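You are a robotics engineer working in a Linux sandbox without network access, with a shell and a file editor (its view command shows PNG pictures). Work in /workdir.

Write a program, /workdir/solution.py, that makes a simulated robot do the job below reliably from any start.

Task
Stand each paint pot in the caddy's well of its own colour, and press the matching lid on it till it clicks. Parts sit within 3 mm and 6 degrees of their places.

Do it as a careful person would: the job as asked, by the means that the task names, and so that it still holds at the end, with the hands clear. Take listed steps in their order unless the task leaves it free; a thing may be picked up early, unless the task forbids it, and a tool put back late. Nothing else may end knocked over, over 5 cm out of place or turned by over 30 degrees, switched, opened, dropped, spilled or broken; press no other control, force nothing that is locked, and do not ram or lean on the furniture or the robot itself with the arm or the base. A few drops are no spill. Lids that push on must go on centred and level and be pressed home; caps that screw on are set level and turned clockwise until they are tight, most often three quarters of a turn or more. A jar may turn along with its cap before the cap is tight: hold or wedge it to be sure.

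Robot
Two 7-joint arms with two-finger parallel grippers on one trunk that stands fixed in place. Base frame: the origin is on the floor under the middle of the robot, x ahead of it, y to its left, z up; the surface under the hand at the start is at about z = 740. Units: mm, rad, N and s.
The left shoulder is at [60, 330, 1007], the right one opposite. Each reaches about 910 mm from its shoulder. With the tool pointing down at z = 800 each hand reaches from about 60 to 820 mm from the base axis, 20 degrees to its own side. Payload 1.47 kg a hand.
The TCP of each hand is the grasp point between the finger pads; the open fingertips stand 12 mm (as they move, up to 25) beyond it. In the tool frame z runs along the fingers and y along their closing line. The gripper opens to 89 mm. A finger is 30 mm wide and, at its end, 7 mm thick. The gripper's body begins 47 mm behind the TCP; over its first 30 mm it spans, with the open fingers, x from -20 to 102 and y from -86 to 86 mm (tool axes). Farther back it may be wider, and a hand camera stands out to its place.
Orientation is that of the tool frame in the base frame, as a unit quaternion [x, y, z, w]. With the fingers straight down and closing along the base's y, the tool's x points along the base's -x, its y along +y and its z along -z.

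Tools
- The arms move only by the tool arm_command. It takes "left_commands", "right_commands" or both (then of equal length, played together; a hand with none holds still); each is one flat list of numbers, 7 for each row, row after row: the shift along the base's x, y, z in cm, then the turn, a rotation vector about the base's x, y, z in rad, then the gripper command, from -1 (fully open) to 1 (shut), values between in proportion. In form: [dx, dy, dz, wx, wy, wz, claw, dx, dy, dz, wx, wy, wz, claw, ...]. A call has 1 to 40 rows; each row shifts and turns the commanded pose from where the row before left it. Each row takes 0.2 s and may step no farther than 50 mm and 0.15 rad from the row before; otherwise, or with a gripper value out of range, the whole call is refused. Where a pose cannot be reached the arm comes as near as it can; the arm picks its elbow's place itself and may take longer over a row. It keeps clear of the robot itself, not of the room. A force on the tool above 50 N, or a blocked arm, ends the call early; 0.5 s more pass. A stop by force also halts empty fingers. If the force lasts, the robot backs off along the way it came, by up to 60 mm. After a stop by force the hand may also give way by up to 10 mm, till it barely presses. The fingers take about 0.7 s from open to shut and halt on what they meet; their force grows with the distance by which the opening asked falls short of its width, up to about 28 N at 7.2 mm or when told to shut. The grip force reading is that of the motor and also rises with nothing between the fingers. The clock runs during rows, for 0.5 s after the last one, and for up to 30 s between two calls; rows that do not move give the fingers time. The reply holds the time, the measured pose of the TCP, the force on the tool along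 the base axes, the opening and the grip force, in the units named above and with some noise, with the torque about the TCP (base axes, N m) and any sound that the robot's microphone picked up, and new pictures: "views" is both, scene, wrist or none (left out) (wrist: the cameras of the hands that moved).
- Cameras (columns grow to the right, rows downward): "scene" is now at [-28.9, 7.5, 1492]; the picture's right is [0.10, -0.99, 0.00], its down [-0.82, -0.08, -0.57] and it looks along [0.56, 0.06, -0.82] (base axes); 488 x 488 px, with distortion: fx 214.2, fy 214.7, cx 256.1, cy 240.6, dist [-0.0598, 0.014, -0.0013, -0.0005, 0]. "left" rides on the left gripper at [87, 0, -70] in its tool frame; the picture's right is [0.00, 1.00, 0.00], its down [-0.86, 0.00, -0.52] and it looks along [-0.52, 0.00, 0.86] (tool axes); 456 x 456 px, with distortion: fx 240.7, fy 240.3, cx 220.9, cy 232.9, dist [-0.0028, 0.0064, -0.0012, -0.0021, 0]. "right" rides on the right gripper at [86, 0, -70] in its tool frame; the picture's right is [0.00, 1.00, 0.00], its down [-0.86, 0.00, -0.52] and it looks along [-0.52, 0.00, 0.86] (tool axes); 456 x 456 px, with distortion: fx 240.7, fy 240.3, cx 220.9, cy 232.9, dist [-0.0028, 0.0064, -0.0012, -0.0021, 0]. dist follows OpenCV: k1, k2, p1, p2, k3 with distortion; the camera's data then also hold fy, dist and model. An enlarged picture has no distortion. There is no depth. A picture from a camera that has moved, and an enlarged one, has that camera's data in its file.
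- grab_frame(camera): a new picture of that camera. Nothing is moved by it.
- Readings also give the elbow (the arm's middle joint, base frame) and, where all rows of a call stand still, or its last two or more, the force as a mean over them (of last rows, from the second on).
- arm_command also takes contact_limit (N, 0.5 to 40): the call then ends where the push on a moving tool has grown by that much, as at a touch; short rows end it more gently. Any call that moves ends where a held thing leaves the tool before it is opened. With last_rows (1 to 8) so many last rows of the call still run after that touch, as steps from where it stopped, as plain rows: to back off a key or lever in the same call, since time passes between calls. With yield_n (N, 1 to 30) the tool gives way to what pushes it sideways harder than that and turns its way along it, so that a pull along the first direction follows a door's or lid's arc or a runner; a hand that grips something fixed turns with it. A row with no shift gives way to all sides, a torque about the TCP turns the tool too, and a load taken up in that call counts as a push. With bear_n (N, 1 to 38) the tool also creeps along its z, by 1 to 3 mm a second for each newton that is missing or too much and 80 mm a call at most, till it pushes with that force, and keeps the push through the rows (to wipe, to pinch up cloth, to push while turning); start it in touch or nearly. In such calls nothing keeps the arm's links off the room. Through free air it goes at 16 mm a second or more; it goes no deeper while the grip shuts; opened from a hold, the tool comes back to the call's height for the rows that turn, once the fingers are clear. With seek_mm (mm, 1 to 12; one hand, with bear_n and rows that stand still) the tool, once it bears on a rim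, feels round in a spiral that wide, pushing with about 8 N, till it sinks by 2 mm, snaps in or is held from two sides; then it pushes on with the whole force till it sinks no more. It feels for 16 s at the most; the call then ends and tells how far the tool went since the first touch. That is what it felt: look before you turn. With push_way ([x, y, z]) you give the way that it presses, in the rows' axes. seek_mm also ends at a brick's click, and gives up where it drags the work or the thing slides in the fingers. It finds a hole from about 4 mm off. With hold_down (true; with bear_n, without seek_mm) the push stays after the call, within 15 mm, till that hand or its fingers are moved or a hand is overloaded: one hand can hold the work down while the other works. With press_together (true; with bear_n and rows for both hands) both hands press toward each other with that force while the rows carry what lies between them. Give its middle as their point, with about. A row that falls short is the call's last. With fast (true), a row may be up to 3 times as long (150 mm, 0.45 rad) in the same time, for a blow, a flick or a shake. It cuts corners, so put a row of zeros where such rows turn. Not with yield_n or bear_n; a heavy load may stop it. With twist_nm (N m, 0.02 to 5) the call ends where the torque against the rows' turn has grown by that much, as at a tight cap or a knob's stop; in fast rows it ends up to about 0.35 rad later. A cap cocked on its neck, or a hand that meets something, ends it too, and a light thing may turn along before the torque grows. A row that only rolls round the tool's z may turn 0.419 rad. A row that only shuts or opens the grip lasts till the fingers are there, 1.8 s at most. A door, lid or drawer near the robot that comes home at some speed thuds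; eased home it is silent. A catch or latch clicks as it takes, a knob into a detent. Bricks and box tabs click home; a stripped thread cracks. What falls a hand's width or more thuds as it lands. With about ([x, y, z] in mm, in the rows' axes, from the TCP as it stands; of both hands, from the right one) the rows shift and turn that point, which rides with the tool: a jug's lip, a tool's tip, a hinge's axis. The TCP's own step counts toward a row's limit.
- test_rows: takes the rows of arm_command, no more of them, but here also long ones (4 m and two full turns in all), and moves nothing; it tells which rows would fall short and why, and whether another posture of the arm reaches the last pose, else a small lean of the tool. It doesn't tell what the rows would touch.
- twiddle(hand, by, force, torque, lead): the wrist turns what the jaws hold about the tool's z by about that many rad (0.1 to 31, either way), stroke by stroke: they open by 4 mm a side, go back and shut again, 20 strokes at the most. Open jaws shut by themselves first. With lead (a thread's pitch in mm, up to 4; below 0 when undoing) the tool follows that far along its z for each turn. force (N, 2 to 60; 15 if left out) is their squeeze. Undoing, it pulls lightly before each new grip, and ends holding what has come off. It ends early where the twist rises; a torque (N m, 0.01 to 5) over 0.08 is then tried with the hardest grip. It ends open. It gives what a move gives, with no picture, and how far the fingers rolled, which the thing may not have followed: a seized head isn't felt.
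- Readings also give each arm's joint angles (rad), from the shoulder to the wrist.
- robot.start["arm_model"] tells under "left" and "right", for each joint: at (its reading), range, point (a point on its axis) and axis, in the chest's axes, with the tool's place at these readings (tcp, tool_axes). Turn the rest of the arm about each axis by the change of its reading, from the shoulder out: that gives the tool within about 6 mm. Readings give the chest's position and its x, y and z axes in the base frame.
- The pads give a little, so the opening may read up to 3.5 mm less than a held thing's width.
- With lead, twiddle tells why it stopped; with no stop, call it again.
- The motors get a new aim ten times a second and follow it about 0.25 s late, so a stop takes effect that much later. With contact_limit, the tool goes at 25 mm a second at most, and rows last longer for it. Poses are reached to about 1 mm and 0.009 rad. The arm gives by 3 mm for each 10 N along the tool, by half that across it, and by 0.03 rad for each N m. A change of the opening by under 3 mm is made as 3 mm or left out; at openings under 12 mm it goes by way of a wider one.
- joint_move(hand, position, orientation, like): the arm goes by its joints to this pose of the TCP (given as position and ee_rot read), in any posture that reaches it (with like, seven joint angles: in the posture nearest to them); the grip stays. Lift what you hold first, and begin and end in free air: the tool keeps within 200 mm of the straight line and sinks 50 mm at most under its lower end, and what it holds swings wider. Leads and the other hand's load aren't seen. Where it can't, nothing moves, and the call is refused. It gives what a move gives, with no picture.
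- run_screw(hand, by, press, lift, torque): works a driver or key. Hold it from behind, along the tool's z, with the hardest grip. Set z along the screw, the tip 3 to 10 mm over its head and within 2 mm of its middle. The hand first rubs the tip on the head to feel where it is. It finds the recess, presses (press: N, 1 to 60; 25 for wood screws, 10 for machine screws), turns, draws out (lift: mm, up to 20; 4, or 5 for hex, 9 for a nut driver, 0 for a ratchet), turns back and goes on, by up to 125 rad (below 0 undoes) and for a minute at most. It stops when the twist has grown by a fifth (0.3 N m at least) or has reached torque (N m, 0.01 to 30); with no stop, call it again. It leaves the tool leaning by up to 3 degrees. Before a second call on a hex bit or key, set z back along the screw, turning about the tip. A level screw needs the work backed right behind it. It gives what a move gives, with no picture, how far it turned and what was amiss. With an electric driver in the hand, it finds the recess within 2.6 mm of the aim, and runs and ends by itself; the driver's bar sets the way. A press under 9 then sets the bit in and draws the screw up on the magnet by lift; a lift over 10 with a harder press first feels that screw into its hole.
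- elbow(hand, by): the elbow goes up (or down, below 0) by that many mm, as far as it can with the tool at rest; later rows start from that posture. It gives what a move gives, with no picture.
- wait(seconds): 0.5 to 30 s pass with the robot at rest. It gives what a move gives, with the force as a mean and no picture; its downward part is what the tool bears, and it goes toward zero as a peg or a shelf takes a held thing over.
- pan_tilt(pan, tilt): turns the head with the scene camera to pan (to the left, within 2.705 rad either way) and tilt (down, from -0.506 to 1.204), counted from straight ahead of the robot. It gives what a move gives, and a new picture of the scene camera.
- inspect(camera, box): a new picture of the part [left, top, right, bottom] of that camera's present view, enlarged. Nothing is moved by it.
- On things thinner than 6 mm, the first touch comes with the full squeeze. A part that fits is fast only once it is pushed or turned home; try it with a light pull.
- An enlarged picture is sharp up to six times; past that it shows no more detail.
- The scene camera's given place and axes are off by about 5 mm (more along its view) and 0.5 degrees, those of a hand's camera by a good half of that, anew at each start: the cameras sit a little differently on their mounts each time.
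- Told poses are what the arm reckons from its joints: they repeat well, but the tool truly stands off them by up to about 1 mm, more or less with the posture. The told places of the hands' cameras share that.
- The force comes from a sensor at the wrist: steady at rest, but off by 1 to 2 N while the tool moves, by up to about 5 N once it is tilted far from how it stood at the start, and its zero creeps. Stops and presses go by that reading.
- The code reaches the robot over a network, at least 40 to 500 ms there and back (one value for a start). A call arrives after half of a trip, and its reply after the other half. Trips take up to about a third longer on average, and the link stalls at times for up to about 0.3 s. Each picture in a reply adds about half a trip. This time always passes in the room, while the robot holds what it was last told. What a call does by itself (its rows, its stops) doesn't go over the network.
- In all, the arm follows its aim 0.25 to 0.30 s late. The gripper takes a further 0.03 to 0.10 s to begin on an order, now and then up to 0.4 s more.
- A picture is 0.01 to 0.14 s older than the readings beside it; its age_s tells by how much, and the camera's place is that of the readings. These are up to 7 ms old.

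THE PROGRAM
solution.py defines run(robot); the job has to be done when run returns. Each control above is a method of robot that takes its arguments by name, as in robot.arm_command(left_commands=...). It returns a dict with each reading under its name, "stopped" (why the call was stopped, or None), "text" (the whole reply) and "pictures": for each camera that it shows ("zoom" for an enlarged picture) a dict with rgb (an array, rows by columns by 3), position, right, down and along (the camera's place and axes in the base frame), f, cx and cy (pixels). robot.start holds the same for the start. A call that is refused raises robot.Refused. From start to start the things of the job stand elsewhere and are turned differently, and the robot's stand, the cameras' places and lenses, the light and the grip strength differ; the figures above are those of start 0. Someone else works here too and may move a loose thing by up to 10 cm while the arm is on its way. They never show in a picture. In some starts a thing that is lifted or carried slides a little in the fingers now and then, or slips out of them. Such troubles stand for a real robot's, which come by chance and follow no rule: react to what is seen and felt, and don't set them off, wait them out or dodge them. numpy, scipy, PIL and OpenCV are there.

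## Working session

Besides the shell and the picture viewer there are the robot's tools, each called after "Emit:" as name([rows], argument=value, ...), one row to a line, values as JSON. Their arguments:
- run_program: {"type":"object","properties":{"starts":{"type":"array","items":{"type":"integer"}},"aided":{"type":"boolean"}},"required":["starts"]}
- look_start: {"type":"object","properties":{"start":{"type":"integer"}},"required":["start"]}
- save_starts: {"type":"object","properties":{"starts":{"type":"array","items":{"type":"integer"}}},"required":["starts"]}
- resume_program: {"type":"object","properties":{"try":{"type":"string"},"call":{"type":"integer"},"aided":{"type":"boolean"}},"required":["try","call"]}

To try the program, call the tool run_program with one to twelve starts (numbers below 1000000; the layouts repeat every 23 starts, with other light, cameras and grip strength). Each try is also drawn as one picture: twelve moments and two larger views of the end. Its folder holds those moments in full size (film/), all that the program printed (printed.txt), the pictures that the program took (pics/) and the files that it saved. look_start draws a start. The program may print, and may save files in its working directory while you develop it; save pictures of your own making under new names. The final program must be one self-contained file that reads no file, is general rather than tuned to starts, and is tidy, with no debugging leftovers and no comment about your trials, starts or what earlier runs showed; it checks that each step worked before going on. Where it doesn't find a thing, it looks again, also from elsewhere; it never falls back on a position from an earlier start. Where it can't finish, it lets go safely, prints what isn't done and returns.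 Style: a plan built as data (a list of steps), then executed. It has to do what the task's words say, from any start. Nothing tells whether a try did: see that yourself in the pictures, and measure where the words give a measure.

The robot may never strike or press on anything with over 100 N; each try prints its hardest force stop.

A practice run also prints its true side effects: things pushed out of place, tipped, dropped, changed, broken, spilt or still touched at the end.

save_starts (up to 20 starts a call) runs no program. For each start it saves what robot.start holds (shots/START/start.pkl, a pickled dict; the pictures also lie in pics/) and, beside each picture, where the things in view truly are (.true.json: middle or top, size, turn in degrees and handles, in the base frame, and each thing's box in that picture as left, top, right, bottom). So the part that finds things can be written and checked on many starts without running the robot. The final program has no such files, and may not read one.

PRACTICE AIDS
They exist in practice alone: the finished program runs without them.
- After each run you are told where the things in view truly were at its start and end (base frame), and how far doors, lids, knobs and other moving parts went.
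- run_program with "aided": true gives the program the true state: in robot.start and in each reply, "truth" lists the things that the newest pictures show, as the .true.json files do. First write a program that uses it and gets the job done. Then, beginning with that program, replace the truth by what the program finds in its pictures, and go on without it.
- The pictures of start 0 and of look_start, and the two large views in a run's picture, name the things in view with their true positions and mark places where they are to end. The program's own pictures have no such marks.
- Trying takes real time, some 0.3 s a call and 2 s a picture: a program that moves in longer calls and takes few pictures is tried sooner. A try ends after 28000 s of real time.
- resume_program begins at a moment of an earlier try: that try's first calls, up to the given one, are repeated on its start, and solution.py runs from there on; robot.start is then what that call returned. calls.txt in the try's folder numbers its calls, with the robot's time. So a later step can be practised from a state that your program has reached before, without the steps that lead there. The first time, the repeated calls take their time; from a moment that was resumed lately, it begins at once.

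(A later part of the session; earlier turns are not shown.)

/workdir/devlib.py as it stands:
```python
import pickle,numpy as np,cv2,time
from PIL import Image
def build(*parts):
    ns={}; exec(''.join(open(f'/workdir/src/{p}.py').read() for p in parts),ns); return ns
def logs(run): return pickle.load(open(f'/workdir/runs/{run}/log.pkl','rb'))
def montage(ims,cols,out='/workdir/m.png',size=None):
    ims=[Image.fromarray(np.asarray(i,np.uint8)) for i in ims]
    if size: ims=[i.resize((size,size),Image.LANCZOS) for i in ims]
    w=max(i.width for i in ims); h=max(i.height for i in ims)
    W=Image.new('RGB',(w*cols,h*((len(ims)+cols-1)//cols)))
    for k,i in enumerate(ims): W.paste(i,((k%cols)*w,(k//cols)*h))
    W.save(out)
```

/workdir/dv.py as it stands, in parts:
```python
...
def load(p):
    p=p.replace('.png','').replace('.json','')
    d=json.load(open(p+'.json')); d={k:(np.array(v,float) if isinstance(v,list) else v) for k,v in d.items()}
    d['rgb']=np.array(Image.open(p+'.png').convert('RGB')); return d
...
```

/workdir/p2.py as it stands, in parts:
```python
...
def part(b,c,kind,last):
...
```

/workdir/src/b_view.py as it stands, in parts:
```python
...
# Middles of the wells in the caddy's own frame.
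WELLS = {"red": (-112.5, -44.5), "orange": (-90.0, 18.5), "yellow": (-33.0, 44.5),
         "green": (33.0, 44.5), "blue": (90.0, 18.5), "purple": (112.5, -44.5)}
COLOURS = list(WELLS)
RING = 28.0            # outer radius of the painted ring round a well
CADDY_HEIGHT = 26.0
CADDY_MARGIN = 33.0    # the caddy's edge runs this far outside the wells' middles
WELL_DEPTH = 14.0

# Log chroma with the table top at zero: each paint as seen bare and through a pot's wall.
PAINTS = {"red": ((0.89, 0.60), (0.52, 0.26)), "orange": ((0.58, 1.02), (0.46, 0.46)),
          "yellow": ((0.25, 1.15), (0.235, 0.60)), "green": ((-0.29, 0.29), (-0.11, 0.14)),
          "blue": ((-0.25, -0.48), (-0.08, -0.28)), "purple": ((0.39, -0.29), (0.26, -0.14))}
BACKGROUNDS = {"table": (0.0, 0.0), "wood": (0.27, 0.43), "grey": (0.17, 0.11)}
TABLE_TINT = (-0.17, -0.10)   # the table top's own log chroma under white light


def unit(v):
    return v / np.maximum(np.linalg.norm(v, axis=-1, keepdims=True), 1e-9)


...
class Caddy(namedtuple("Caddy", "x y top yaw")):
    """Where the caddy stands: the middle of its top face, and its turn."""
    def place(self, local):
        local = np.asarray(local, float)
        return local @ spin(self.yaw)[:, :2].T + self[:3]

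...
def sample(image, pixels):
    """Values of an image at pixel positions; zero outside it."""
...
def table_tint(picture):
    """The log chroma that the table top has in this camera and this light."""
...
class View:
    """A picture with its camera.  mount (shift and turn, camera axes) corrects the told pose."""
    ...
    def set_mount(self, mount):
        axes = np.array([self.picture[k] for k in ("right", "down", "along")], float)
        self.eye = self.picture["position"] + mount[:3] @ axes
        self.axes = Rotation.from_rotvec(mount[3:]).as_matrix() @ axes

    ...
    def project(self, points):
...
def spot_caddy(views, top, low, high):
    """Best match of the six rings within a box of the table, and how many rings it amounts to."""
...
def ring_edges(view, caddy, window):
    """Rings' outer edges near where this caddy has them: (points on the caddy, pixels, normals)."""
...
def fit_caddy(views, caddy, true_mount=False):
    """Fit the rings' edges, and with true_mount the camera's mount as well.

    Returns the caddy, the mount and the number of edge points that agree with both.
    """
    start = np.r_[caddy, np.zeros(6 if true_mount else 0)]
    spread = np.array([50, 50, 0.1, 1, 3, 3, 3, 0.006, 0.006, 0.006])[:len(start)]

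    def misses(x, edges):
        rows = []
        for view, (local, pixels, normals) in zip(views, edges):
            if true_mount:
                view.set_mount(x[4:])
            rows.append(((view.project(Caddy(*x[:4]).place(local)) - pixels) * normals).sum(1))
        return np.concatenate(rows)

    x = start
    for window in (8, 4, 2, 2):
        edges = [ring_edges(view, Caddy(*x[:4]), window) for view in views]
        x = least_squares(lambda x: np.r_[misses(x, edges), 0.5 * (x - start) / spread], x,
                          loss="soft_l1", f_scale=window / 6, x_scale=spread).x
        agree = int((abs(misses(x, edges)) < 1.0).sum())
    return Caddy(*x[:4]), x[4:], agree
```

View /workdir/m.png

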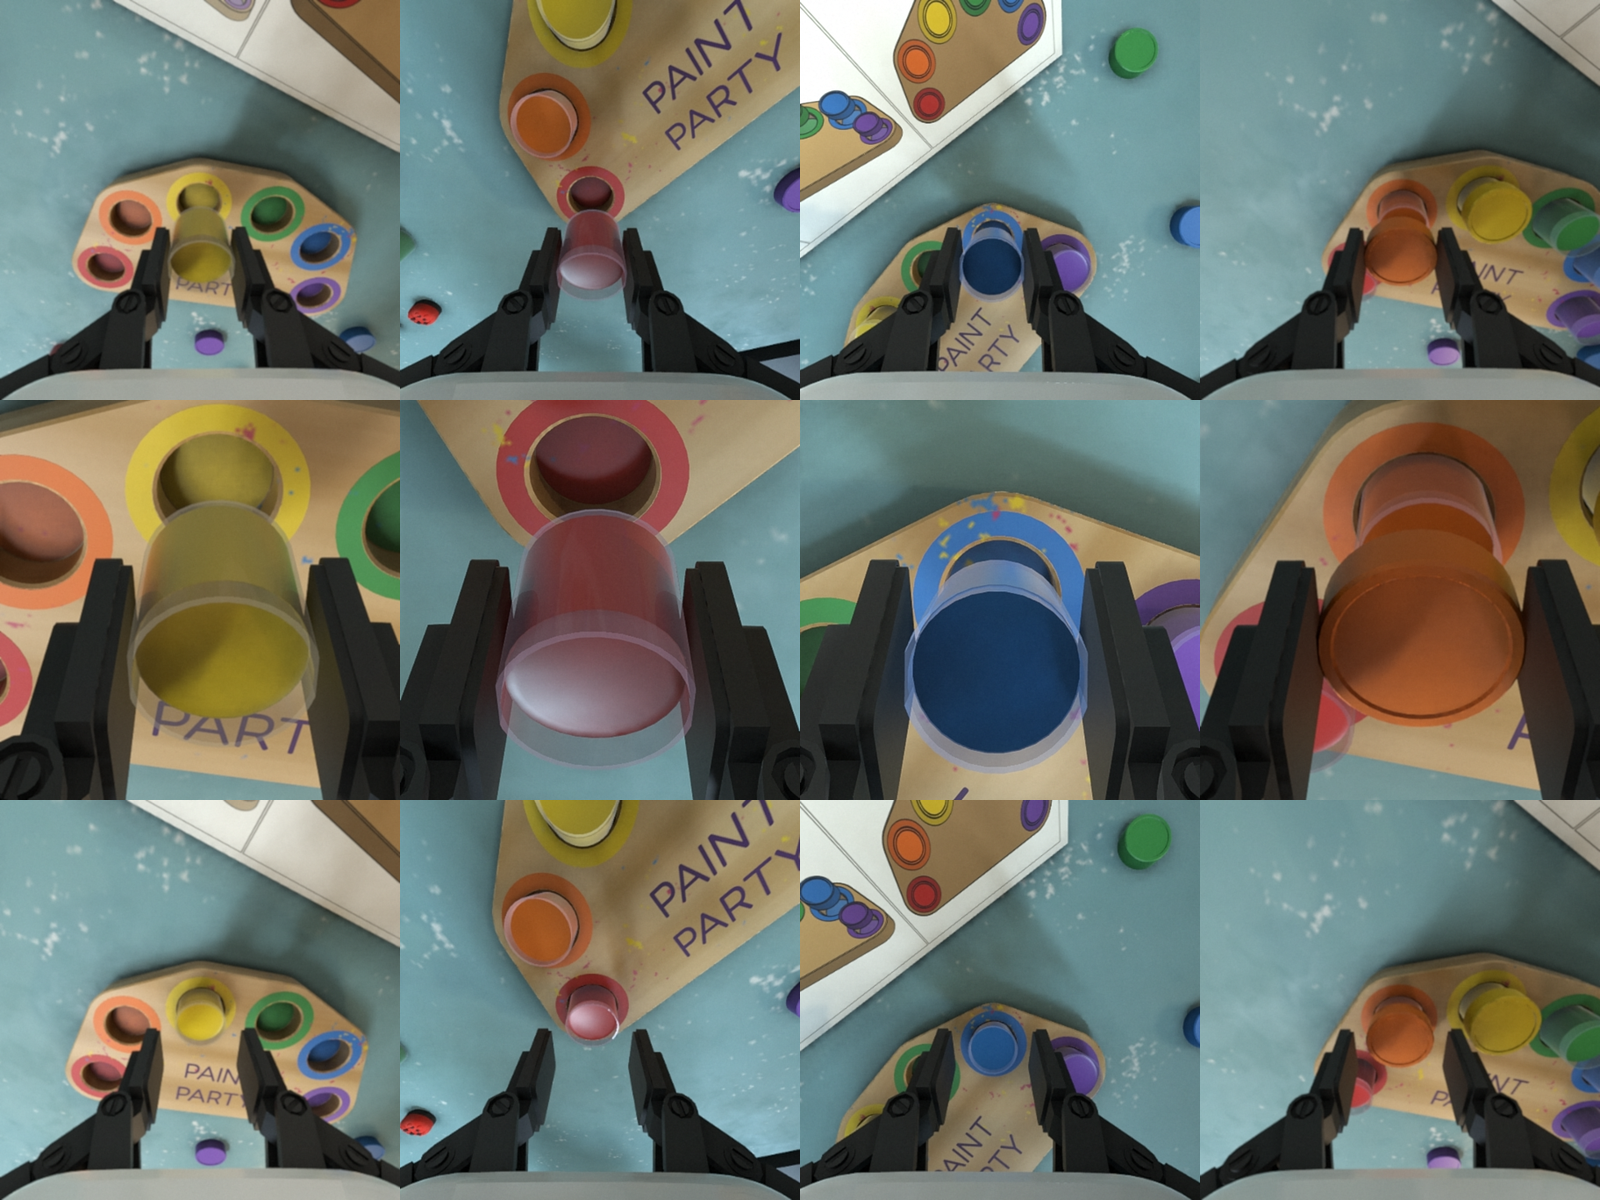

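```bash
cd /workdir && python - <<'E'
import re
s=open('src/b_view.py').read()
s=s.replace('''WELLS = {"red": (-112.5, -44.5), "orange": (-90.0, 18.5), "yellow": (-33.0, 44.5),
         "green": (33.0, 44.5), "blue": (90.0, 18.5), "purple": (112.5, -44.5)}''','''WELLS = {"red": (-111.4, -43.8), "orange": (-89.5, 17.9), "yellow": (-32.8, 43.8),
         "green": (32.8, 43.8), "blue": (89.5, 17.9), "purple": (111.4, -43.8)}''')
s=s.replace('RING = 28.0 ','RING = 27.55').replace('CADDY_MARGIN = 33.0','CADDY_MARGIN = 34.0')
s=s.replace('''    start = np.r_[caddy, np.zeros(6 if true_mount else 0)]
    spread = np.array([50, 50, 0.1, 1, 3, 3, 3, 0.006, 0.006, 0.006])[:len(start)]

    def misses(x, edges):
        rows = []
        for view, (local, pixels, normals) in zip(views, edges):
            if true_mount:
                view.set_mount(x[4:])
            rows.append(((view.project(Caddy(*x[:4]).place(local)) - pixels) * normals).sum(1))
        return np.concatenate(rows)

    x = start
    for window in (8, 4, 2, 2):
        edges = [ring_edges(view, Caddy(*x[:4]), window) for view in views]
''','''    start = np.r_[caddy.x, caddy.y, caddy.yaw, np.zeros(6 if true_mount else 0)]
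    spread = np.array([50, 50, 1, 3, 3, 3, 0.006, 0.006, 0.006])[:len(start)]

    def stand(x):
        return Caddy(x[0], x[1], caddy.top, x[2])

    def misses(x, edges):
        rows = []
        for view, (local, pixels, normals) in zip(views, edges):
            if true_mount:
                view.set_mount(x[3:])
            rows.append(((view.project(stand(x).place(local)) - pixels) * normals).sum(1))
        return np.concatenate(rows)

    x = start
    for window in (8, 4, 2, 2):
        edges = [ring_edges(view, stand(x), window) for view in views]
''').replace("return Caddy(*x[:4]), x[4:], agree","return stand(x), x[3:], agree")
open('src/b_view.py','w').write(s)
E
cat > src/c_part.py <<'E'

# ----------------------------------------------------------------------------- finding pots and lids

def contours(eye, shape, middle, axis):
    """The lines that a part shows in a batch of poses: (points, is outline, is seen) for each."""
    radius, low, high = shape.body
    toward = eye - middle
    rise = (toward * axis).sum(-1)
    front = toward - rise[:, None] * axis
    limit = np.arccos(np.minimum(radius / np.maximum(np.linalg.norm(front, axis=-1), 1e-6), 0.999))
    front = unit(front + 1e-7)
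    side = np.cross(axis, front)

    def on_wall(r, height, angle):
        return (middle[:, None] + np.asarray(height)[..., None] * axis[:, None]
                + r * (np.cos(angle)[..., None] * front[:, None]
                       + np.sin(angle)[..., None] * side[:, None]))

    steps = np.linspace(-1, 1, 21)
    near, far = limit[:, None] * steps, np.pi + (np.pi - limit[:, None]) * steps
    always = np.ones(len(middle), bool)
    lines = [(on_wall(radius, np.linspace(low, high, 8), sign * limit[:, None]), always, always)
             for sign in (-1, 1)]
    for height, facing in ((low, rise < low), (high, rise > high)):
        lines += [(on_wall(radius, [height], near), ~facing, always),
                  (on_wall(radius, [height], far), facing, facing)]
    for r, height, face in shape.circles:
        lines.append((on_wall(r, [height], np.linspace(-np.pi, np.pi, 41)), ~always,
                      face * (rise - height) >= 0))
    return lines


def match(view, part, middle, axis):
    """How well a view shows the part in each pose: (edges on its lines, its colour inside alone)."""
    shape, mask = SHAPES[part.kind], view.masks[part.colour]
    starts, ends, outline, seen = [], [], [], []
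    for points, is_outline, is_seen in contours(view.eye, shape, middle, axis):
        pixels = view.project(points)
        starts.append(pixels[:, :-1])
        ends.append(pixels[:, 1:])
        outline.append(np.repeat(is_outline[:, None], points.shape[1] - 1, 1))
        seen.append(np.repeat(is_seen[:, None], points.shape[1] - 1, 1))
    starts, ends, outline, seen = (np.hstack(a) for a in (starts, ends, outline, seen))
    here, length = (starts + ends) / 2, np.linalg.norm(ends - starts, axis=-1) * seen
    normal = unit(ends - starts) @ [[0, 1], [-1, 0]]
    normal *= np.sign(((here - view.project(middle)[:, None]) * normal).sum(-1, keepdims=True))
    weight = length * sample(view.open, here)

    edges = sample(view.edges, here)
    across = (edges[..., 0] * (normal[..., 0] ** 2 - normal[..., 1] ** 2)
              + edges[..., 1] * 2 * normal[..., 0] * normal[..., 1])
    strength = np.sign(across) * (1 - 6 / (np.sqrt(abs(across)) + 6))
    gap = normal * (2.5 * view.picture["f"] / np.linalg.norm(middle - view.eye, axis=-1))[:, None, None]
    contrast = sample(mask, here - gap) - sample(mask, here + gap)

    def mean(values, among):
        total = np.maximum((weight * among).sum(1), 0.6 * (length * among).sum(1))
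        return (values * weight * among).sum(1) / np.maximum(total, 1e-6)

    return mean(strength, seen), mean(contrast, outline)


def fit_part(views, part, pose_of, spread, rounds=9, colour_weight=0.5):
    """Search pose_of(parameters) round zero for the pose that the views show best."""
    rng = np.random.default_rng(0)
    count = 40 * len(spread) + 20
    best, cover = np.zeros(len(spread)), np.diag(np.square(spread))
    for _ in range(rounds):
        tried = np.vstack([best, rng.multivariate_normal(best, cover, count)])
        middles, axes = pose_of(tried)
        edge, colour = np.mean([match(view, part, middles, axes) for view in views], 0)
        order = np.argsort(-(edge + colour_weight * colour))
        elite = tried[order[:count // 10]]
        best = elite[0]
        cover = 0.15 * cover + 0.85 * (elite - best).T @ (elite - best) / len(elite)
    return Sighting(middles[order[0]], axes[order[0]], edge[order[0]], colour[order[0]])


def standing_near(middle):
    return lambda x: (middle + np.pad(x, ((0, 0), (0, 1))), np.tile(UP, (len(x), 1)))


def gripped_near(middle, axis, tool):
    """Poses that the flat pads allow: shifted along them and turned about the closing line."""
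    def pose_of(x):
        turns = Rotation.from_rotvec(x[:, 2:] * tool[:, 1])
        return middle + x[:, :2] @ tool[:, [0, 2]].T, turns.apply(axis)
    return pose_of
E
python - <<'E'
s=open('/workdir/src/b_view.py').read()
s=s.replace('''WELL_DEPTH = 14.0
''','''WELL_DEPTH = 14.0

# body: the coloured cylinder (radius, lower end, upper end, from the part's middle);
# circles: further lines (radius, height, the face that shows them or 0 for both).
Shape = namedtuple("Shape", "radius height body circles")
SHAPES = {"pot": Shape(18.0, 38.0, (16.5, -17.5, 13.0), [(17.6, 19.0, 0)]),
          "lid": Shape(21.5, 12.0, (21.3, -6.0, 6.0), [(18.5, 6.0, 1)])}
Part = namedtuple("Part", "colour kind")
Sighting = namedtuple("Sighting", "middle axis edge colour")
''')
open('/workdir/src/b_view.py','w').write(s)
E
cat > cal.py <<'E'
from devlib import *
ns=build('a_head','b_view','c_part'); globals().update(ns)
np.set_printoptions(precision=2,suppress=True,linewidth=200)
import os
def calib(run):
    L=logs(run); out={}
    for h in('left','right'):
        E=[e for e in L if e['label']=='calib' and e['hand']==h]
        tint=table_tint(E[0]['pic'])
        V=[View(e['pic'],tint) for e in E]; tr=E[0]['truth']['paint caddy']
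        c,n=spot_caddy(V[:1],766,np.array(tr['centre'][:2])-60,np.array(tr['centre'][:2])+60)
        c2,m,ag=fit_caddy(V,c,True); out[h]=(tint,m,tuple(c2))
    return L,out
def part_of(name): return Part(name.split()[0],'lid' if 'lid' in name else 'pot')
def draw(v,part,s,box=60,scale=5):
    c=v.project(s.middle); x0,y0=(c-box).astype(int)
    M=np.float32([[scale,0,-x0*scale+(scale-1)/2],[0,scale,-y0*scale+(scale-1)/2]])
    im=cv2.warpAffine(v.picture['rgb'],M,(int(2*box*scale),)*2,flags=cv2.INTER_CUBIC)
    for P,o,se in contours(v.eye,ns['SHAPES'][part.kind],s.middle[None],s.axis[None]):
        if se[0]:
            for p in v.project(P[0]): cv2.circle(im,tuple((M@[*p,1]).round().astype(int).tolist()),1,(255,255,255) if o[0] else (0,0,0),-1)
    return im
if __name__=='__main__':
    D={}
    for s in (2,4,6,9):
        D[s]=calib(f'008_start{s}')[1]; print(s,{h:(np.array(v[2]),v[1]*[1,1,1,57,57,57]) for h,v in D[s].items()})
    pickle.dump(D,open('cal.pkl','wb'))
E
python cal.py
cat > t3.py <<'E'
from cal import *
D=pickle.load(open('cal.pkl','rb')); ims=[]; ims2=[]
for s in (2,4,6,9):
    L=logs(f'008_start{s}')
    for e in L:
        if e['label']=='pre':
            h=e['hand']; v=View(e['pic'],*D[s][h][:2]); p=part_of(e['name']); t=np.array(e['truth'][e['name']]['centre'])
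            t0=time.time(); f=fit_part([v],p,standing_near(t+[3,-3,0]),[5,5]); Q=Rotation.from_quat(e['pose'][1]).as_matrix()
            fw=unit(Q[:,0]*[1,1,0]); print(s,h[0],p.colour,p.kind,'fwd %.1f side %.1f'%((f.middle-t)@fw,(f.middle-t)@Q[:,1]),'%.2f %.2f'%f[2:],round(time.time()-t0,2))
            ims.append(draw(v,p,f,45,4))
montage(ims[:20],5)
E
python t3.py
```

```text
2 {'left': (array([698.36,   8.9 , 766.  ,   4.53]), array([ 1.66, -2.  ,  2.17,  0.22, -0.48,  0.15])), 'right': (array([698.14,   8.97, 766.  ,   4.53]), array([-1.12,  0.17, -9.11, -0.01,  0.01,  0.17]))}
4 {'left': (array([667.81, -61.94, 766.  ,   4.99]), array([-0.05,  1.42, -0.04, -0.16, -0.31,  0.62])), 'right': (array([668.28, -65.18, 766.  ,   4.99]), array([-3.51,  1.05, -0.1 , -0.06, -0.15,  0.54]))}
6 {'left': (array([737.66, -77.23, 766.  ,   4.71]), array([ 0.59,  0.94, -1.15,  0.13,  0.6 , -0.07])), 'right': (array([737.16, -76.75, 766.  ,   4.71]), array([-2.24,  0.85, -6.02,  0.15, -0.14,  0.11]))}
9 {'left': (array([670.95,  31.4 , 766.  ,   3.27]), array([ 1.9 , -1.54,  0.14, -0.12,  0.17,  0.51])), 'right': (array([671.6 ,  30.92, 766.  ,   3.26]), array([-1.22,  5.52,  1.7 ,  0.14,  0.09, -0.34]))}
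2 l yellow pot fwd 0.8 side -0.9 0.75 0.60 0.04
2 l orange pot fwd 0.0 side -1.1 0.73 0.93 0.05
2 l red pot fwd 1.4 side -1.1 0.69 0.81 0.04
2 l red pot fwd -0.4 side -0.8 0.62 0.72 0.03
2 r purple pot fwd 1.2 side 0.9 0.65 0.98 0.03
2 r blue pot fwd 1.5 side 0.3 0.62 0.95 0.03
2 r green pot fwd -0.8 side -0.2 0.61 0.83 0.04
2 r yellow lid fwd 0.5 side -0.9 0.77 0.99 0.03
2 l orange lid fwd 0.1 side -0.3 0.74 0.98 0.04
2 r red lid fwd 0.9 side -0.7 0.71 0.99 0.03
2 r purple lid fwd 0.1 side -0.7 0.67 0.98 0.04
2 r blue lid fwd 1.0 side -0.7 0.67 0.99 0.03
2 r green lid fwd 0.6 side -1.0 0.65 0.99 0.03
4 r yellow pot fwd -0.9 side 2.2 0.78 0.99 0.04
4 r yellow pot fwd 1.3 side 2.8 0.73 0.71 0.03
4 r yellow pot fwd 1.4 side 3.4 0.71 0.56 0.03
4 l orange pot fwd 0.6 side -2.0 0.70 0.69 0.05
4 l red pot fwd -0.7 side -1.5 0.69 0.85 0.03
4 l purple pot fwd -0.9 side -1.7 0.63 0.89 0.03
4 l blue pot fwd -0.8 side -1.5 0.69 0.94 0.03
4 l green pot fwd -0.8 side -0.8 0.65 0.88 0.03
4 r yellow lid fwd 0.2 side 1.8 0.73 0.97 0.03
4 r orange lid fwd 0.2 side 1.8 0.70 0.97 0.03
4 r red lid fwd 0.1 side 1.6 0.68 0.98 0.03
4 r purple lid fwd 0.7 side 2.6 0.61 0.98 0.03
4 r blue lid fwd 1.5 side 1.7 0.64 0.99 0.03
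4 r green lid fwd 1.1 side 2.5 0.61 0.99 0.03
6 r yellow pot fwd -0.7 side -0.2 0.75 0.82 0.03
6 r orange pot fwd -0.0 side -0.2 0.72 0.91 0.03
6 l red pot fwd -0.5 side -0.2 0.69 0.85 0.03
6 r purple pot fwd -0.9 side -0.3 0.61 0.99 0.03
6 r blue pot fwd 0.5 side -0.6 0.64 0.95 0.03
6 r green pot fwd 0.2 side -0.6 0.64 0.97 0.04
6 r yellow lid fwd -1.0 side -0.6 0.76 0.99 0.04
6 r orange lid fwd -1.3 side -0.5 0.74 0.98 0.04
6 r red lid fwd -0.5 side -0.2 0.70 0.97 0.06
6 r purple lid fwd -0.9 side -0.3 0.63 0.96 0.06
6 r blue lid fwd -0.4 side -0.9 0.67 0.98 0.06
6 r green lid fwd -0.1 side -0.7 0.61 0.99 0.06
9 l yellow pot fwd 1.6 side -0.2 0.71 0.74 0.04
9 l orange pot fwd -0.1 side -1.1 0.74 0.66 0.04
9 l red pot fwd 0.7 side -0.6 0.71 0.68 0.04
9 l purple pot fwd 0.3 side 0.6 0.59 0.91 0.04
9 l blue pot fwd 0.7 side -0.1 0.62 0.85 0.04
9 l green pot fwd 0.7 side -0.7 0.58 0.93 0.04
9 l yellow lid fwd 0.1 side -0.1 0.75 0.97 0.04
9 l orange lid fwd 0.0 side -1.1 0.75 0.99 0.03
9 r red lid fwd 0.5 side -0.7 0.67 1.00 0.03
9 r purple lid fwd 0.8 side -0.1 0.61 0.99 0.03
9 r blue lid fwd 1.5 side -0.2 0.63 0.99 0.03
9 r green lid fwd 1.2 side -0.4 0.60 0.99 0.03
```

View /workdir/m.png

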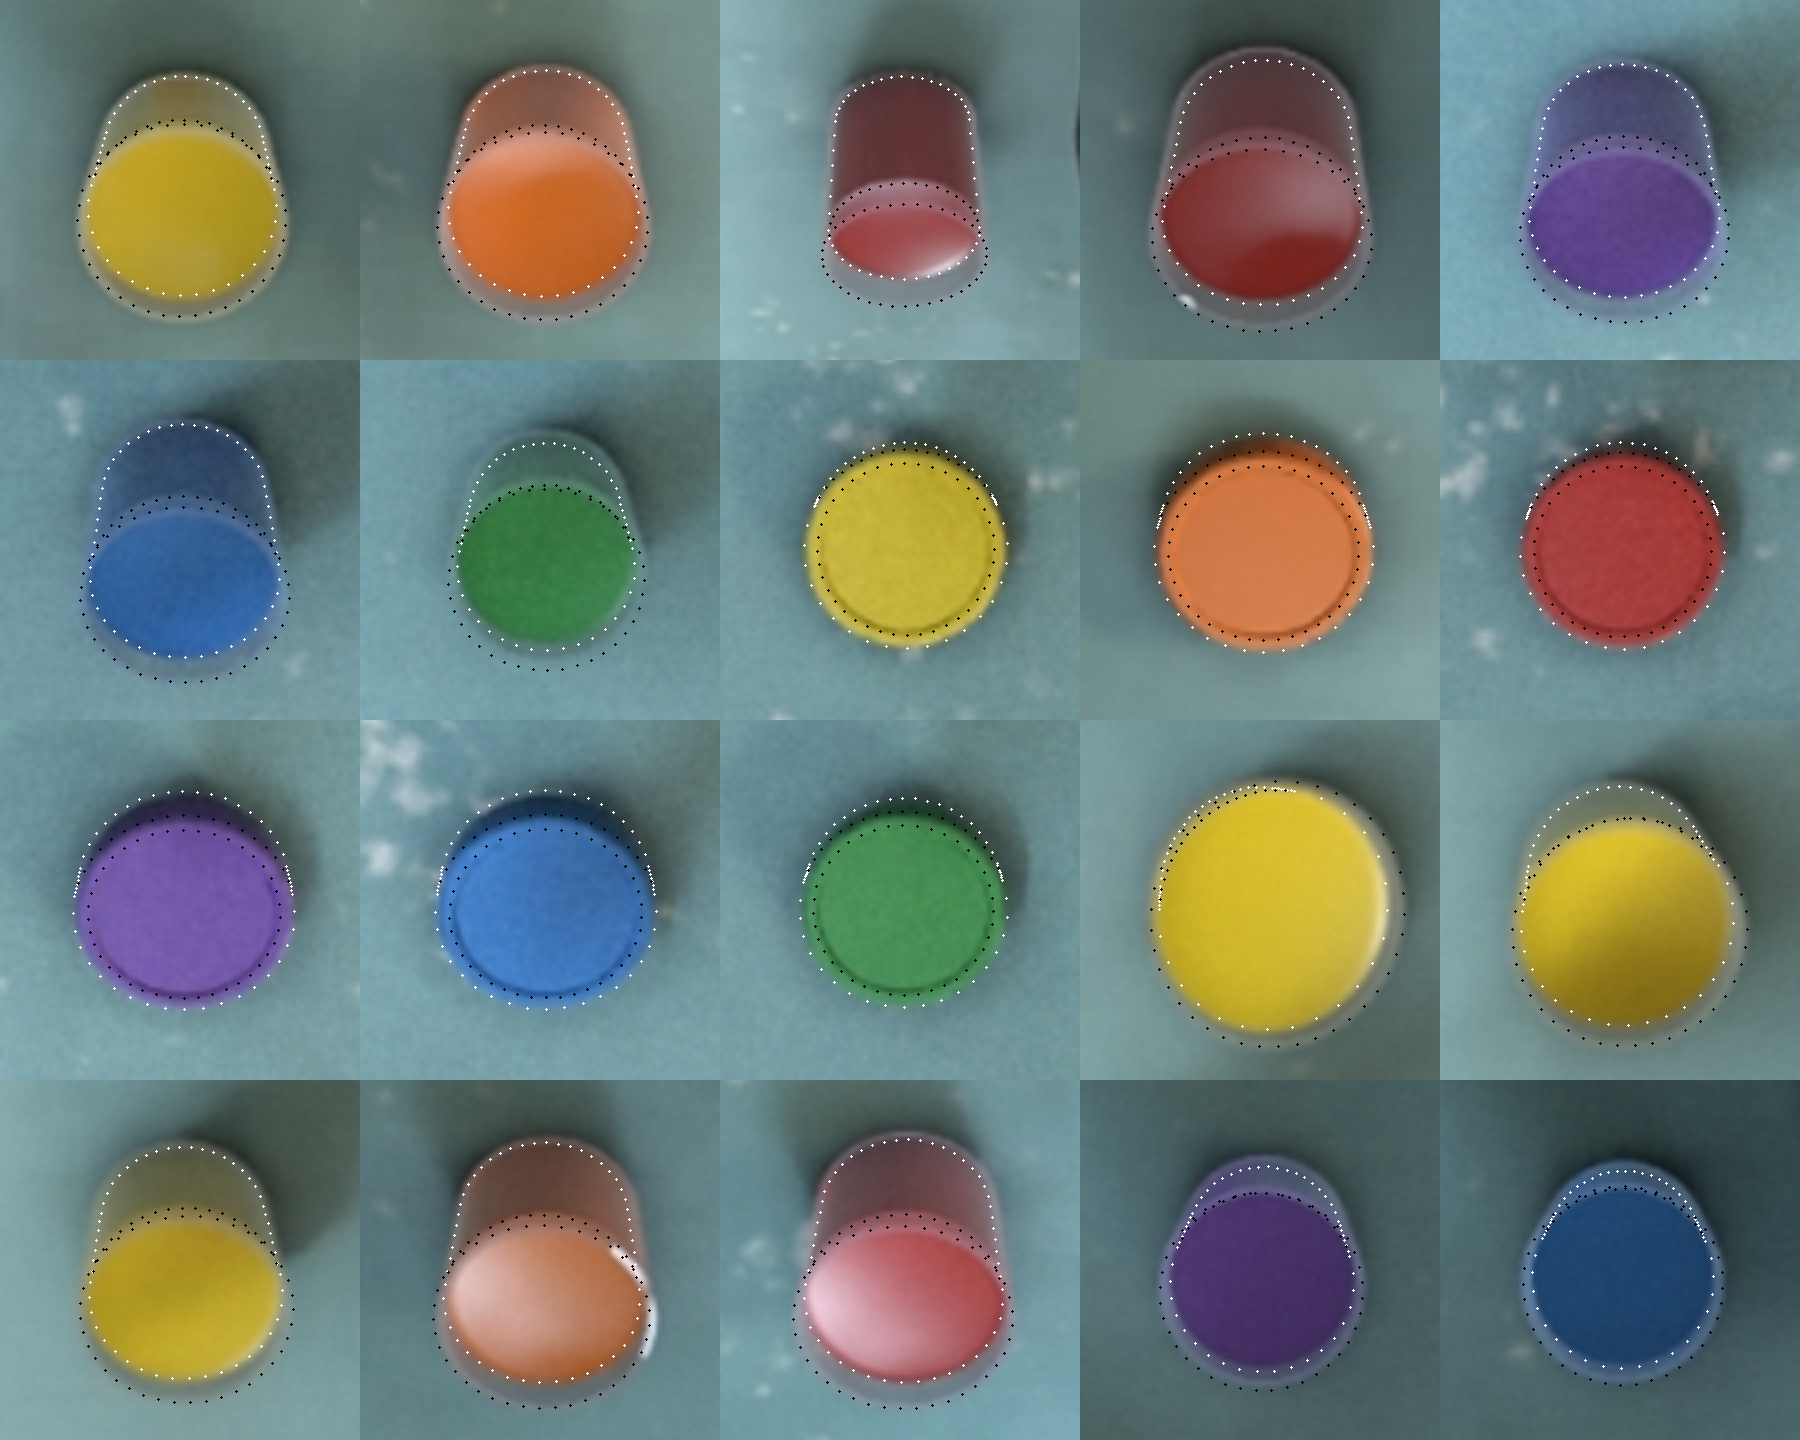

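```bash
cd /workdir && python - <<'E'
s=open('/workdir/src/b_view.py').read()
a=s.index('# body: the coloured'); b=s.index('Part = namedtuple')
s=s[:a]+'''# Circles are (radius, height above the part's middle).  foot and head end the coloured body;
# rim is a pot's clear mouth, or the groove in a lid's top.
Shape = namedtuple("Shape", "radius height foot head rim")
SHAPES = {"pot": Shape(18.0, 38.0, (17.7, -19.0), (16.3, 13.0), (17.6, 19.0)),
          "lid": Shape(21.5, 12.0, (21.3, -6.0), (21.0, 5.5), (18.5, 6.0))}
'''+s[b:]
open('/workdir/src/b_view.py','w').write(s)
s=open('/workdir/src/c_part.py').read()
a=s.index('def contours'); b=s.index('def match')
s=s[:a]+'''def contours(eye, shape, middle, axis):
    """The lines that a part shows in a batch of poses: (points, is outline, is seen) for each."""
    toward = eye - middle
    rise = (toward * axis).sum(-1)
    front = toward - rise[:, None] * axis
    limit = np.arccos(shape.radius / np.maximum(np.linalg.norm(front, axis=-1), shape.radius + 0.1))
    front = unit(front + 1e-7)
    side = np.cross(axis, front)

    def on_wall(radius, height, angle):
        return (middle[:, None] + np.atleast_1d(height)[:, None] * axis[:, None]
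                + radius * (np.cos(angle)[..., None] * front[:, None]
                            + np.sin(angle)[..., None] * side[:, None]))

    steps = np.linspace(-1, 1, 21)
    near, far = limit[:, None] * steps, np.pi + (np.pi - limit[:, None]) * steps
    always = np.ones(len(middle), bool)
    heights = np.linspace(shape.foot[1], shape.head[1], 8)
    lines = [(on_wall(shape.foot[0], heights, sign * limit[:, None]), always, always)
             for sign in (-1, 1)]
    for end, facing in ((shape.foot, rise < shape.foot[1]), (shape.head, rise > shape.head[1])):
        lines += [(on_wall(*end, near), ~facing, always), (on_wall(*end, far), facing, facing)]
    rim_seen = (rise > shape.rim[1]) | (shape.rim[0] > shape.head[0])
    return lines + [(on_wall(*shape.rim, np.linspace(-np.pi, np.pi, 41)), ~always, rim_seen)]


'''+s[b:]
open('/workdir/src/c_part.py','w').write(s)
E
cat > src/d_hand.py <<'E'

# ----------------------------------------------------------------------------- the hand's shape

def reach_of_fingers(width):
    """How far the fingertips stand beyond the TCP at this opening."""
    return np.interp(width, [0, 18, 31, 44.5, 53, 61, 75, 89],
                     [24.3, 25.2, 24.8, 23.7, 22.5, 21.0, 17.5, 12.3])


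def hand_bodies(width):
    """Corners of convex bodies, in the tool frame, that together hold the hand."""
    tip, half = reach_of_fingers(width), width / 2

    def plate(z, x, y):
        return [(a, b, z) for a in x for b in y]

    bodies = [plate(-47, (-25, 37), (-50, 50)) + plate(-82, (-25, 37), (-50, 50)),
              plate(-82, (-60, 72), (-50, 50)) + plate(-150, (-60, 72), (-50, 50)),
              plate(-65, (70, 110), (-25, 25)) + plate(-105, (70, 110), (-25, 25))]
    for side in (-1, 1):
        def section(back, across, thick):
            return plate(tip - back, (-across, across), (side * half, side * (half + thick)))
        bodies += [section(0, 15, 7) + section(9, 15, 13) + section(42, 15, 14),
                   section(42, 17, 18) + section(72, 19, 48)]
    return [np.array(body, float) for body in bodies]
E
sed -i "s/build('a_head','b_view','c_part')/build('a_head','b_view','c_part','d_hand')/" cal.py
cat > t4.py <<'E'
from cal import *
D=pickle.load(open('cal.pkl','rb')); ims=[]; ITEMS=[]
def hide(v,e):
    Q=Rotation.from_quat(e['pose'][1]).as_matrix()
    for B in hand_bodies(e['width'])[3:]: v.hide(B@Q.T+e['pose'][0])
for s in (2,4,6,9):
    L=logs(f'008_start{s}')
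    for e in L:
        if e['label'] in('pre','lift','over','held'):
            h=e['hand']; v=View(e['pic'],*D[s][h][:2]); p=part_of(e['name']); t=np.array(e['truth'][e['name']]['centre']); hide(v,e)
            Q=Rotation.from_quat(e['pose'][1]).as_matrix(); P=np.array(e['pose'][0])
            if e['label']=='pre':
                f=fit_part([v],p,standing_near(t),[3,3]); rel0=None; ft=f; ITEMS.append((v,p,f,None)); line='%d %s %s %s'%(s,h[0],*p); continue
            if e['width']<20: continue
            t-=Q[:,1]*((t-P)@Q[:,1])
            f=fit_part([v],p,gripped_near(t,UP,Q),[3,3,.08],rounds=12)
            if e['label']=='held': ITEMS.append((v,p,f,Q))
            fw=unit(Q[:,0]*[1,1,0])
            line+=' | %s %4.1f %4.1f %4.1f° %.2f %.2f'%(e['label'][0],(f.middle-t)@fw,(f.middle-t)[2],np.degrees(np.arcsin(f.axis@fw)),f.edge,f.colour)
            if e['label']=='held':
                print(line,e['truth'][e['name']]['tilt'])
                im=draw(v,p,f,200,1); ims.append(im)
            if e['label']=='over' and len(ims)<3: ims.append(v.picture['rgb']*(0.5+0.5*v.open[...,None]))
montage(ims[:20],5,size=380)
E
python t4.py
```

```text
2 l orange pot | l -0.9 -0.7  3.5° 0.68 0.65 | o -5.4 -4.6  2.4° 0.62 0.61 | h  0.4  0.1  1.2° 0.57 0.41 0
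2 l red pot | l -1.6 -1.9  2.8° 0.66 0.81 | o -3.4 -2.3  3.9° 0.58 0.45 | h -1.8 -1.7  1.5° 0.53 0.43 0
2 r purple pot | l -1.2 -1.8  5.7° 0.70 0.88 | o -0.8 -1.1  2.7° 0.63 0.67 | h -3.3 -3.5  0.6° 0.51 0.69 0
2 r blue pot | l -1.1 -2.2  5.8° 0.70 0.84 | o -2.8 -2.3  4.3° 0.60 0.63 | h -3.8 -2.6  0.9° 0.50 0.61 0
2 r green pot | l -2.9 -4.4  0.3° 0.73 0.76 | o -5.8 -6.9  4.6° 0.59 0.65 | h -3.9 -4.8  3.3° 0.46 0.62 0
2 r yellow lid | l  1.0 -1.1 11.1° 0.73 1.00 | o  0.1 -3.6 10.7° 0.66 0.59 | h -0.5 -2.9 -3.4° 0.63 0.61 0
2 l orange lid | l -3.8 -4.6  4.9° 0.61 0.98 | o -1.1 -3.9  0.1° 0.50 0.52 | h -0.4 -0.9 -3.0° 0.46 0.55 0
2 r red lid | l  1.4 -0.3 10.7° 0.74 0.99 | o  0.3 -1.6 14.0° 0.63 0.63 | h  2.7  4.0 -4.5° 0.47 0.63 0
2 r purple lid | l  1.8  0.9 -4.2° 0.57 0.96 | o -2.4 -2.8  2.0° 0.52 0.65 | h -2.3 -2.4  1.2° 0.47 0.65 0
2 r blue lid | l  2.3  1.7 -4.3° 0.57 0.99 | o -6.2 -7.6  2.2° 0.51 0.63 | h -2.5 -3.4  1.7° 0.53 0.62 0
2 r green lid | l  1.3 -1.3 18.7° 0.67 1.00 | o  3.1  0.2 38.3° 0.62 0.67 | h  5.7  3.5 17.9° 0.47 0.84 1
4 r yellow pot | l -2.5 -3.0  2.1° 0.59 0.62 | o -3.7 -3.4  3.7° 0.53 0.65 | h -6.3 -5.9  4.1° 0.34 0.74 0
4 l orange pot | l -3.7 -3.9  2.1° 0.64 0.54 | o -5.1 -5.0  3.6° 0.60 0.31 | h -4.4 -2.2  4.7° 0.25 0.65 0
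4 l red pot | l -3.7 -3.5  1.3° 0.65 0.80 | o -4.1 -3.3  2.3° 0.63 0.46 | h -1.0 -1.2  0.8° 0.55 0.38 0
4 l purple pot | l -2.3 -1.7  0.7° 0.72 0.66 | o -2.4 -4.3 -1.6° 0.72 0.33 | h -2.1 -2.1 -1.4° 0.54 0.38 0
4 l blue pot | l -1.2 -1.3 -1.6° 0.74 0.80 | o -3.8 -2.6  9.2° 0.69 0.88 | h -4.4 -4.2  9.3° 0.56 0.85 0
4 l green pot | l -2.5 -2.4  0.5° 0.71 0.82 | o -2.4 -3.6 -1.5° 0.70 0.46 | h -5.9 -5.2 15.1° 0.43 0.75 0
4 r yellow lid | l -0.4 -0.7 -2.3° 0.59 0.89 | o -0.3 -1.6 -4.1° 0.47 0.64 | h  3.2  3.1 -4.4° 0.40 0.65 0
4 r orange lid | l  0.0 -3.8 28.6° 0.67 0.95 | o -1.4 -1.1  0.3° 0.48 0.55 | h  2.4  2.7 -8.8° 0.37 0.46 0
4 r red lid | l  1.0  0.9 -3.8° 0.58 0.97 | o -2.2 -2.2 -0.5° 0.45 0.59 | h -3.2 -1.8 -3.8° 0.31 0.58 1
4 r purple lid | l -0.6 -1.2 -2.6° 0.51 0.93 | o  0.4 -0.2 -1.2° 0.43 0.58 | h  2.7  1.8 -3.5° 0.35 0.57 0
4 r blue lid | l -0.8 -0.9 -0.9° 0.52 0.99 | o -0.6 -2.8 -3.4° 0.46 0.59 | h  3.6  2.3 -4.7° 0.39 0.58 0
4 r green lid | l -0.6 -2.1 -1.4° 0.56 0.98 | o  0.5 -1.0 -3.3° 0.49 0.52 | h  3.6  3.0 -4.2° 0.38 0.53 0
6 r yellow pot | l -3.0 -3.9  0.9° 0.70 0.64 | o -2.0 -3.5 -1.3° 0.65 0.53 | h -1.3 -1.1 -2.0° 0.59 0.55 0
6 r orange pot | l -3.7 -5.2  0.5° 0.72 0.52 | o -2.8 -3.7 -3.4° 0.68 0.49 | h -0.7 -0.9 -2.7° 0.58 0.48 2
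6 l red pot | l -2.1 -1.8  2.9° 0.68 0.73 | o -4.6 -4.6  0.1° 0.65 0.49 | h -2.1 -1.5 -0.0° 0.53 0.42 0
6 r purple pot | l -2.2 -2.0  2.7° 0.68 0.89 | o -2.3 -1.2  2.4° 0.63 0.61 | h -2.2 -0.5 -0.6° 0.50 0.59 0
6 r blue pot | l -2.8 -2.1  0.2° 0.70 0.76 | o -6.5 -6.4  3.8° 0.59 0.66 | h -6.5 -4.7  4.6° 0.37 0.69 1
6 r green pot | l -4.9 -4.7 -0.1° 0.73 0.78 | o -5.3 -4.5  1.2° 0.65 0.48 | h -3.2 -2.5  0.2° 0.58 0.35 0
6 r yellow lid | l -0.3  0.2 10.4° 0.71 0.99 | o  0.1  0.7  9.9° 0.62 0.65 | h -2.5 -3.8 -2.2° 0.61 0.63 0
6 r orange lid | l -0.6 -0.2 14.7° 0.70 0.99 | o  0.7  2.6 -8.7° 0.55 0.52 | h -1.8 -2.9 -2.9° 0.61 0.48 0
6 r red lid | l -0.1 -2.4 43.0° 0.73 0.97 | o -3.1 -4.2  4.7° 0.54 0.59 | h -2.5 -2.9  0.3° 0.54 0.50 0
6 r purple lid | l  0.0  1.5 -3.9° 0.58 0.98 | o  0.9  1.9 -5.3° 0.51 0.58 | h -3.6 -2.8 -0.4° 0.47 0.64 0
6 r blue lid | l -2.0 -3.4  4.9° 0.62 1.00 | o  2.4 -0.0 25.5° 0.61 0.67 | h -3.2 -3.5 -0.9° 0.55 0.70 0
6 r green lid | l -0.0 -2.8 17.9° 0.65 1.00 | o -0.3 -1.7 17.4° 0.57 0.63 | h -2.3 -3.0  1.1° 0.56 0.60 1
9 l yellow pot | l -4.7 -5.0 -0.0° 0.69 0.57 | o -6.6 -7.2  0.9° 0.63 0.63 | h -0.4 -0.1  0.9° 0.54 0.42 0
9 l orange pot | l -3.8 -4.2  0.2° 0.75 0.71 | o -1.4 -1.5 -2.5° 0.74 0.48 | h -1.0 -0.9 -1.6° 0.70 0.49 0
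9 l red pot | l -3.5 -4.1 -1.2° 0.76 0.68 | o -1.7 -3.4 -4.0° 0.71 0.35 | h -1.1 -1.3 -2.8° 0.63 0.34 1
9 l purple pot | l -2.1 -2.4  2.3° 0.63 0.90 | o -2.3 -2.2  2.4° 0.61 0.80 | h -4.6 -2.8 -7.0° 0.52 0.75 0
9 l blue pot | l -3.9 -5.9 -0.2° 0.71 0.82 | o -4.6 -5.0  3.5° 0.61 0.52 | h -0.4 -0.3 -1.5° 0.64 0.21 0
9 l green pot | l -2.3 -2.3  1.9° 0.65 0.78 | o -4.7 -5.1  2.9° 0.66 0.52 | h -1.8 -1.3 -5.8° 0.50 0.43 0
9 l yellow lid | l -4.7 -5.4  0.8° 0.60 0.87 | o  1.3 -3.6 23.6° 0.60 0.79 | h -0.5 -0.9 -3.1° 0.48 0.70 0
9 l orange lid | l -1.8 -3.3 20.0° 0.70 1.00 | o  1.8 -1.1 19.3° 0.59 0.64 | h -1.0 -1.1 -4.5° 0.44 0.68 0
9 r red lid | l  1.2 -1.6 -3.7° 0.63 0.96 | o  3.8 11.8 -11.9° 0.57 0.94 | h  4.3 10.9 -11.6° 0.42 0.95 0
9 r purple lid | l -0.3 -0.8 -2.4° 0.54 1.00 | o -0.0 -0.2 -2.0° 0.48 0.63 | h  0.6 -1.2 -4.8° 0.36 0.61 0
9 r blue lid | l  1.8  1.7 -3.7° 0.55 1.00 | o -3.5 -4.6  4.5° 0.45 0.69 | h -1.1 -1.7 -0.7° 0.45 0.66 0
9 r green lid | l  2.4  1.6 -4.5° 0.54 1.00 | o -1.7 -2.3 -0.3° 0.44 0.66 | h -2.5 -4.3  2.9° 0.36 0.65 0
```

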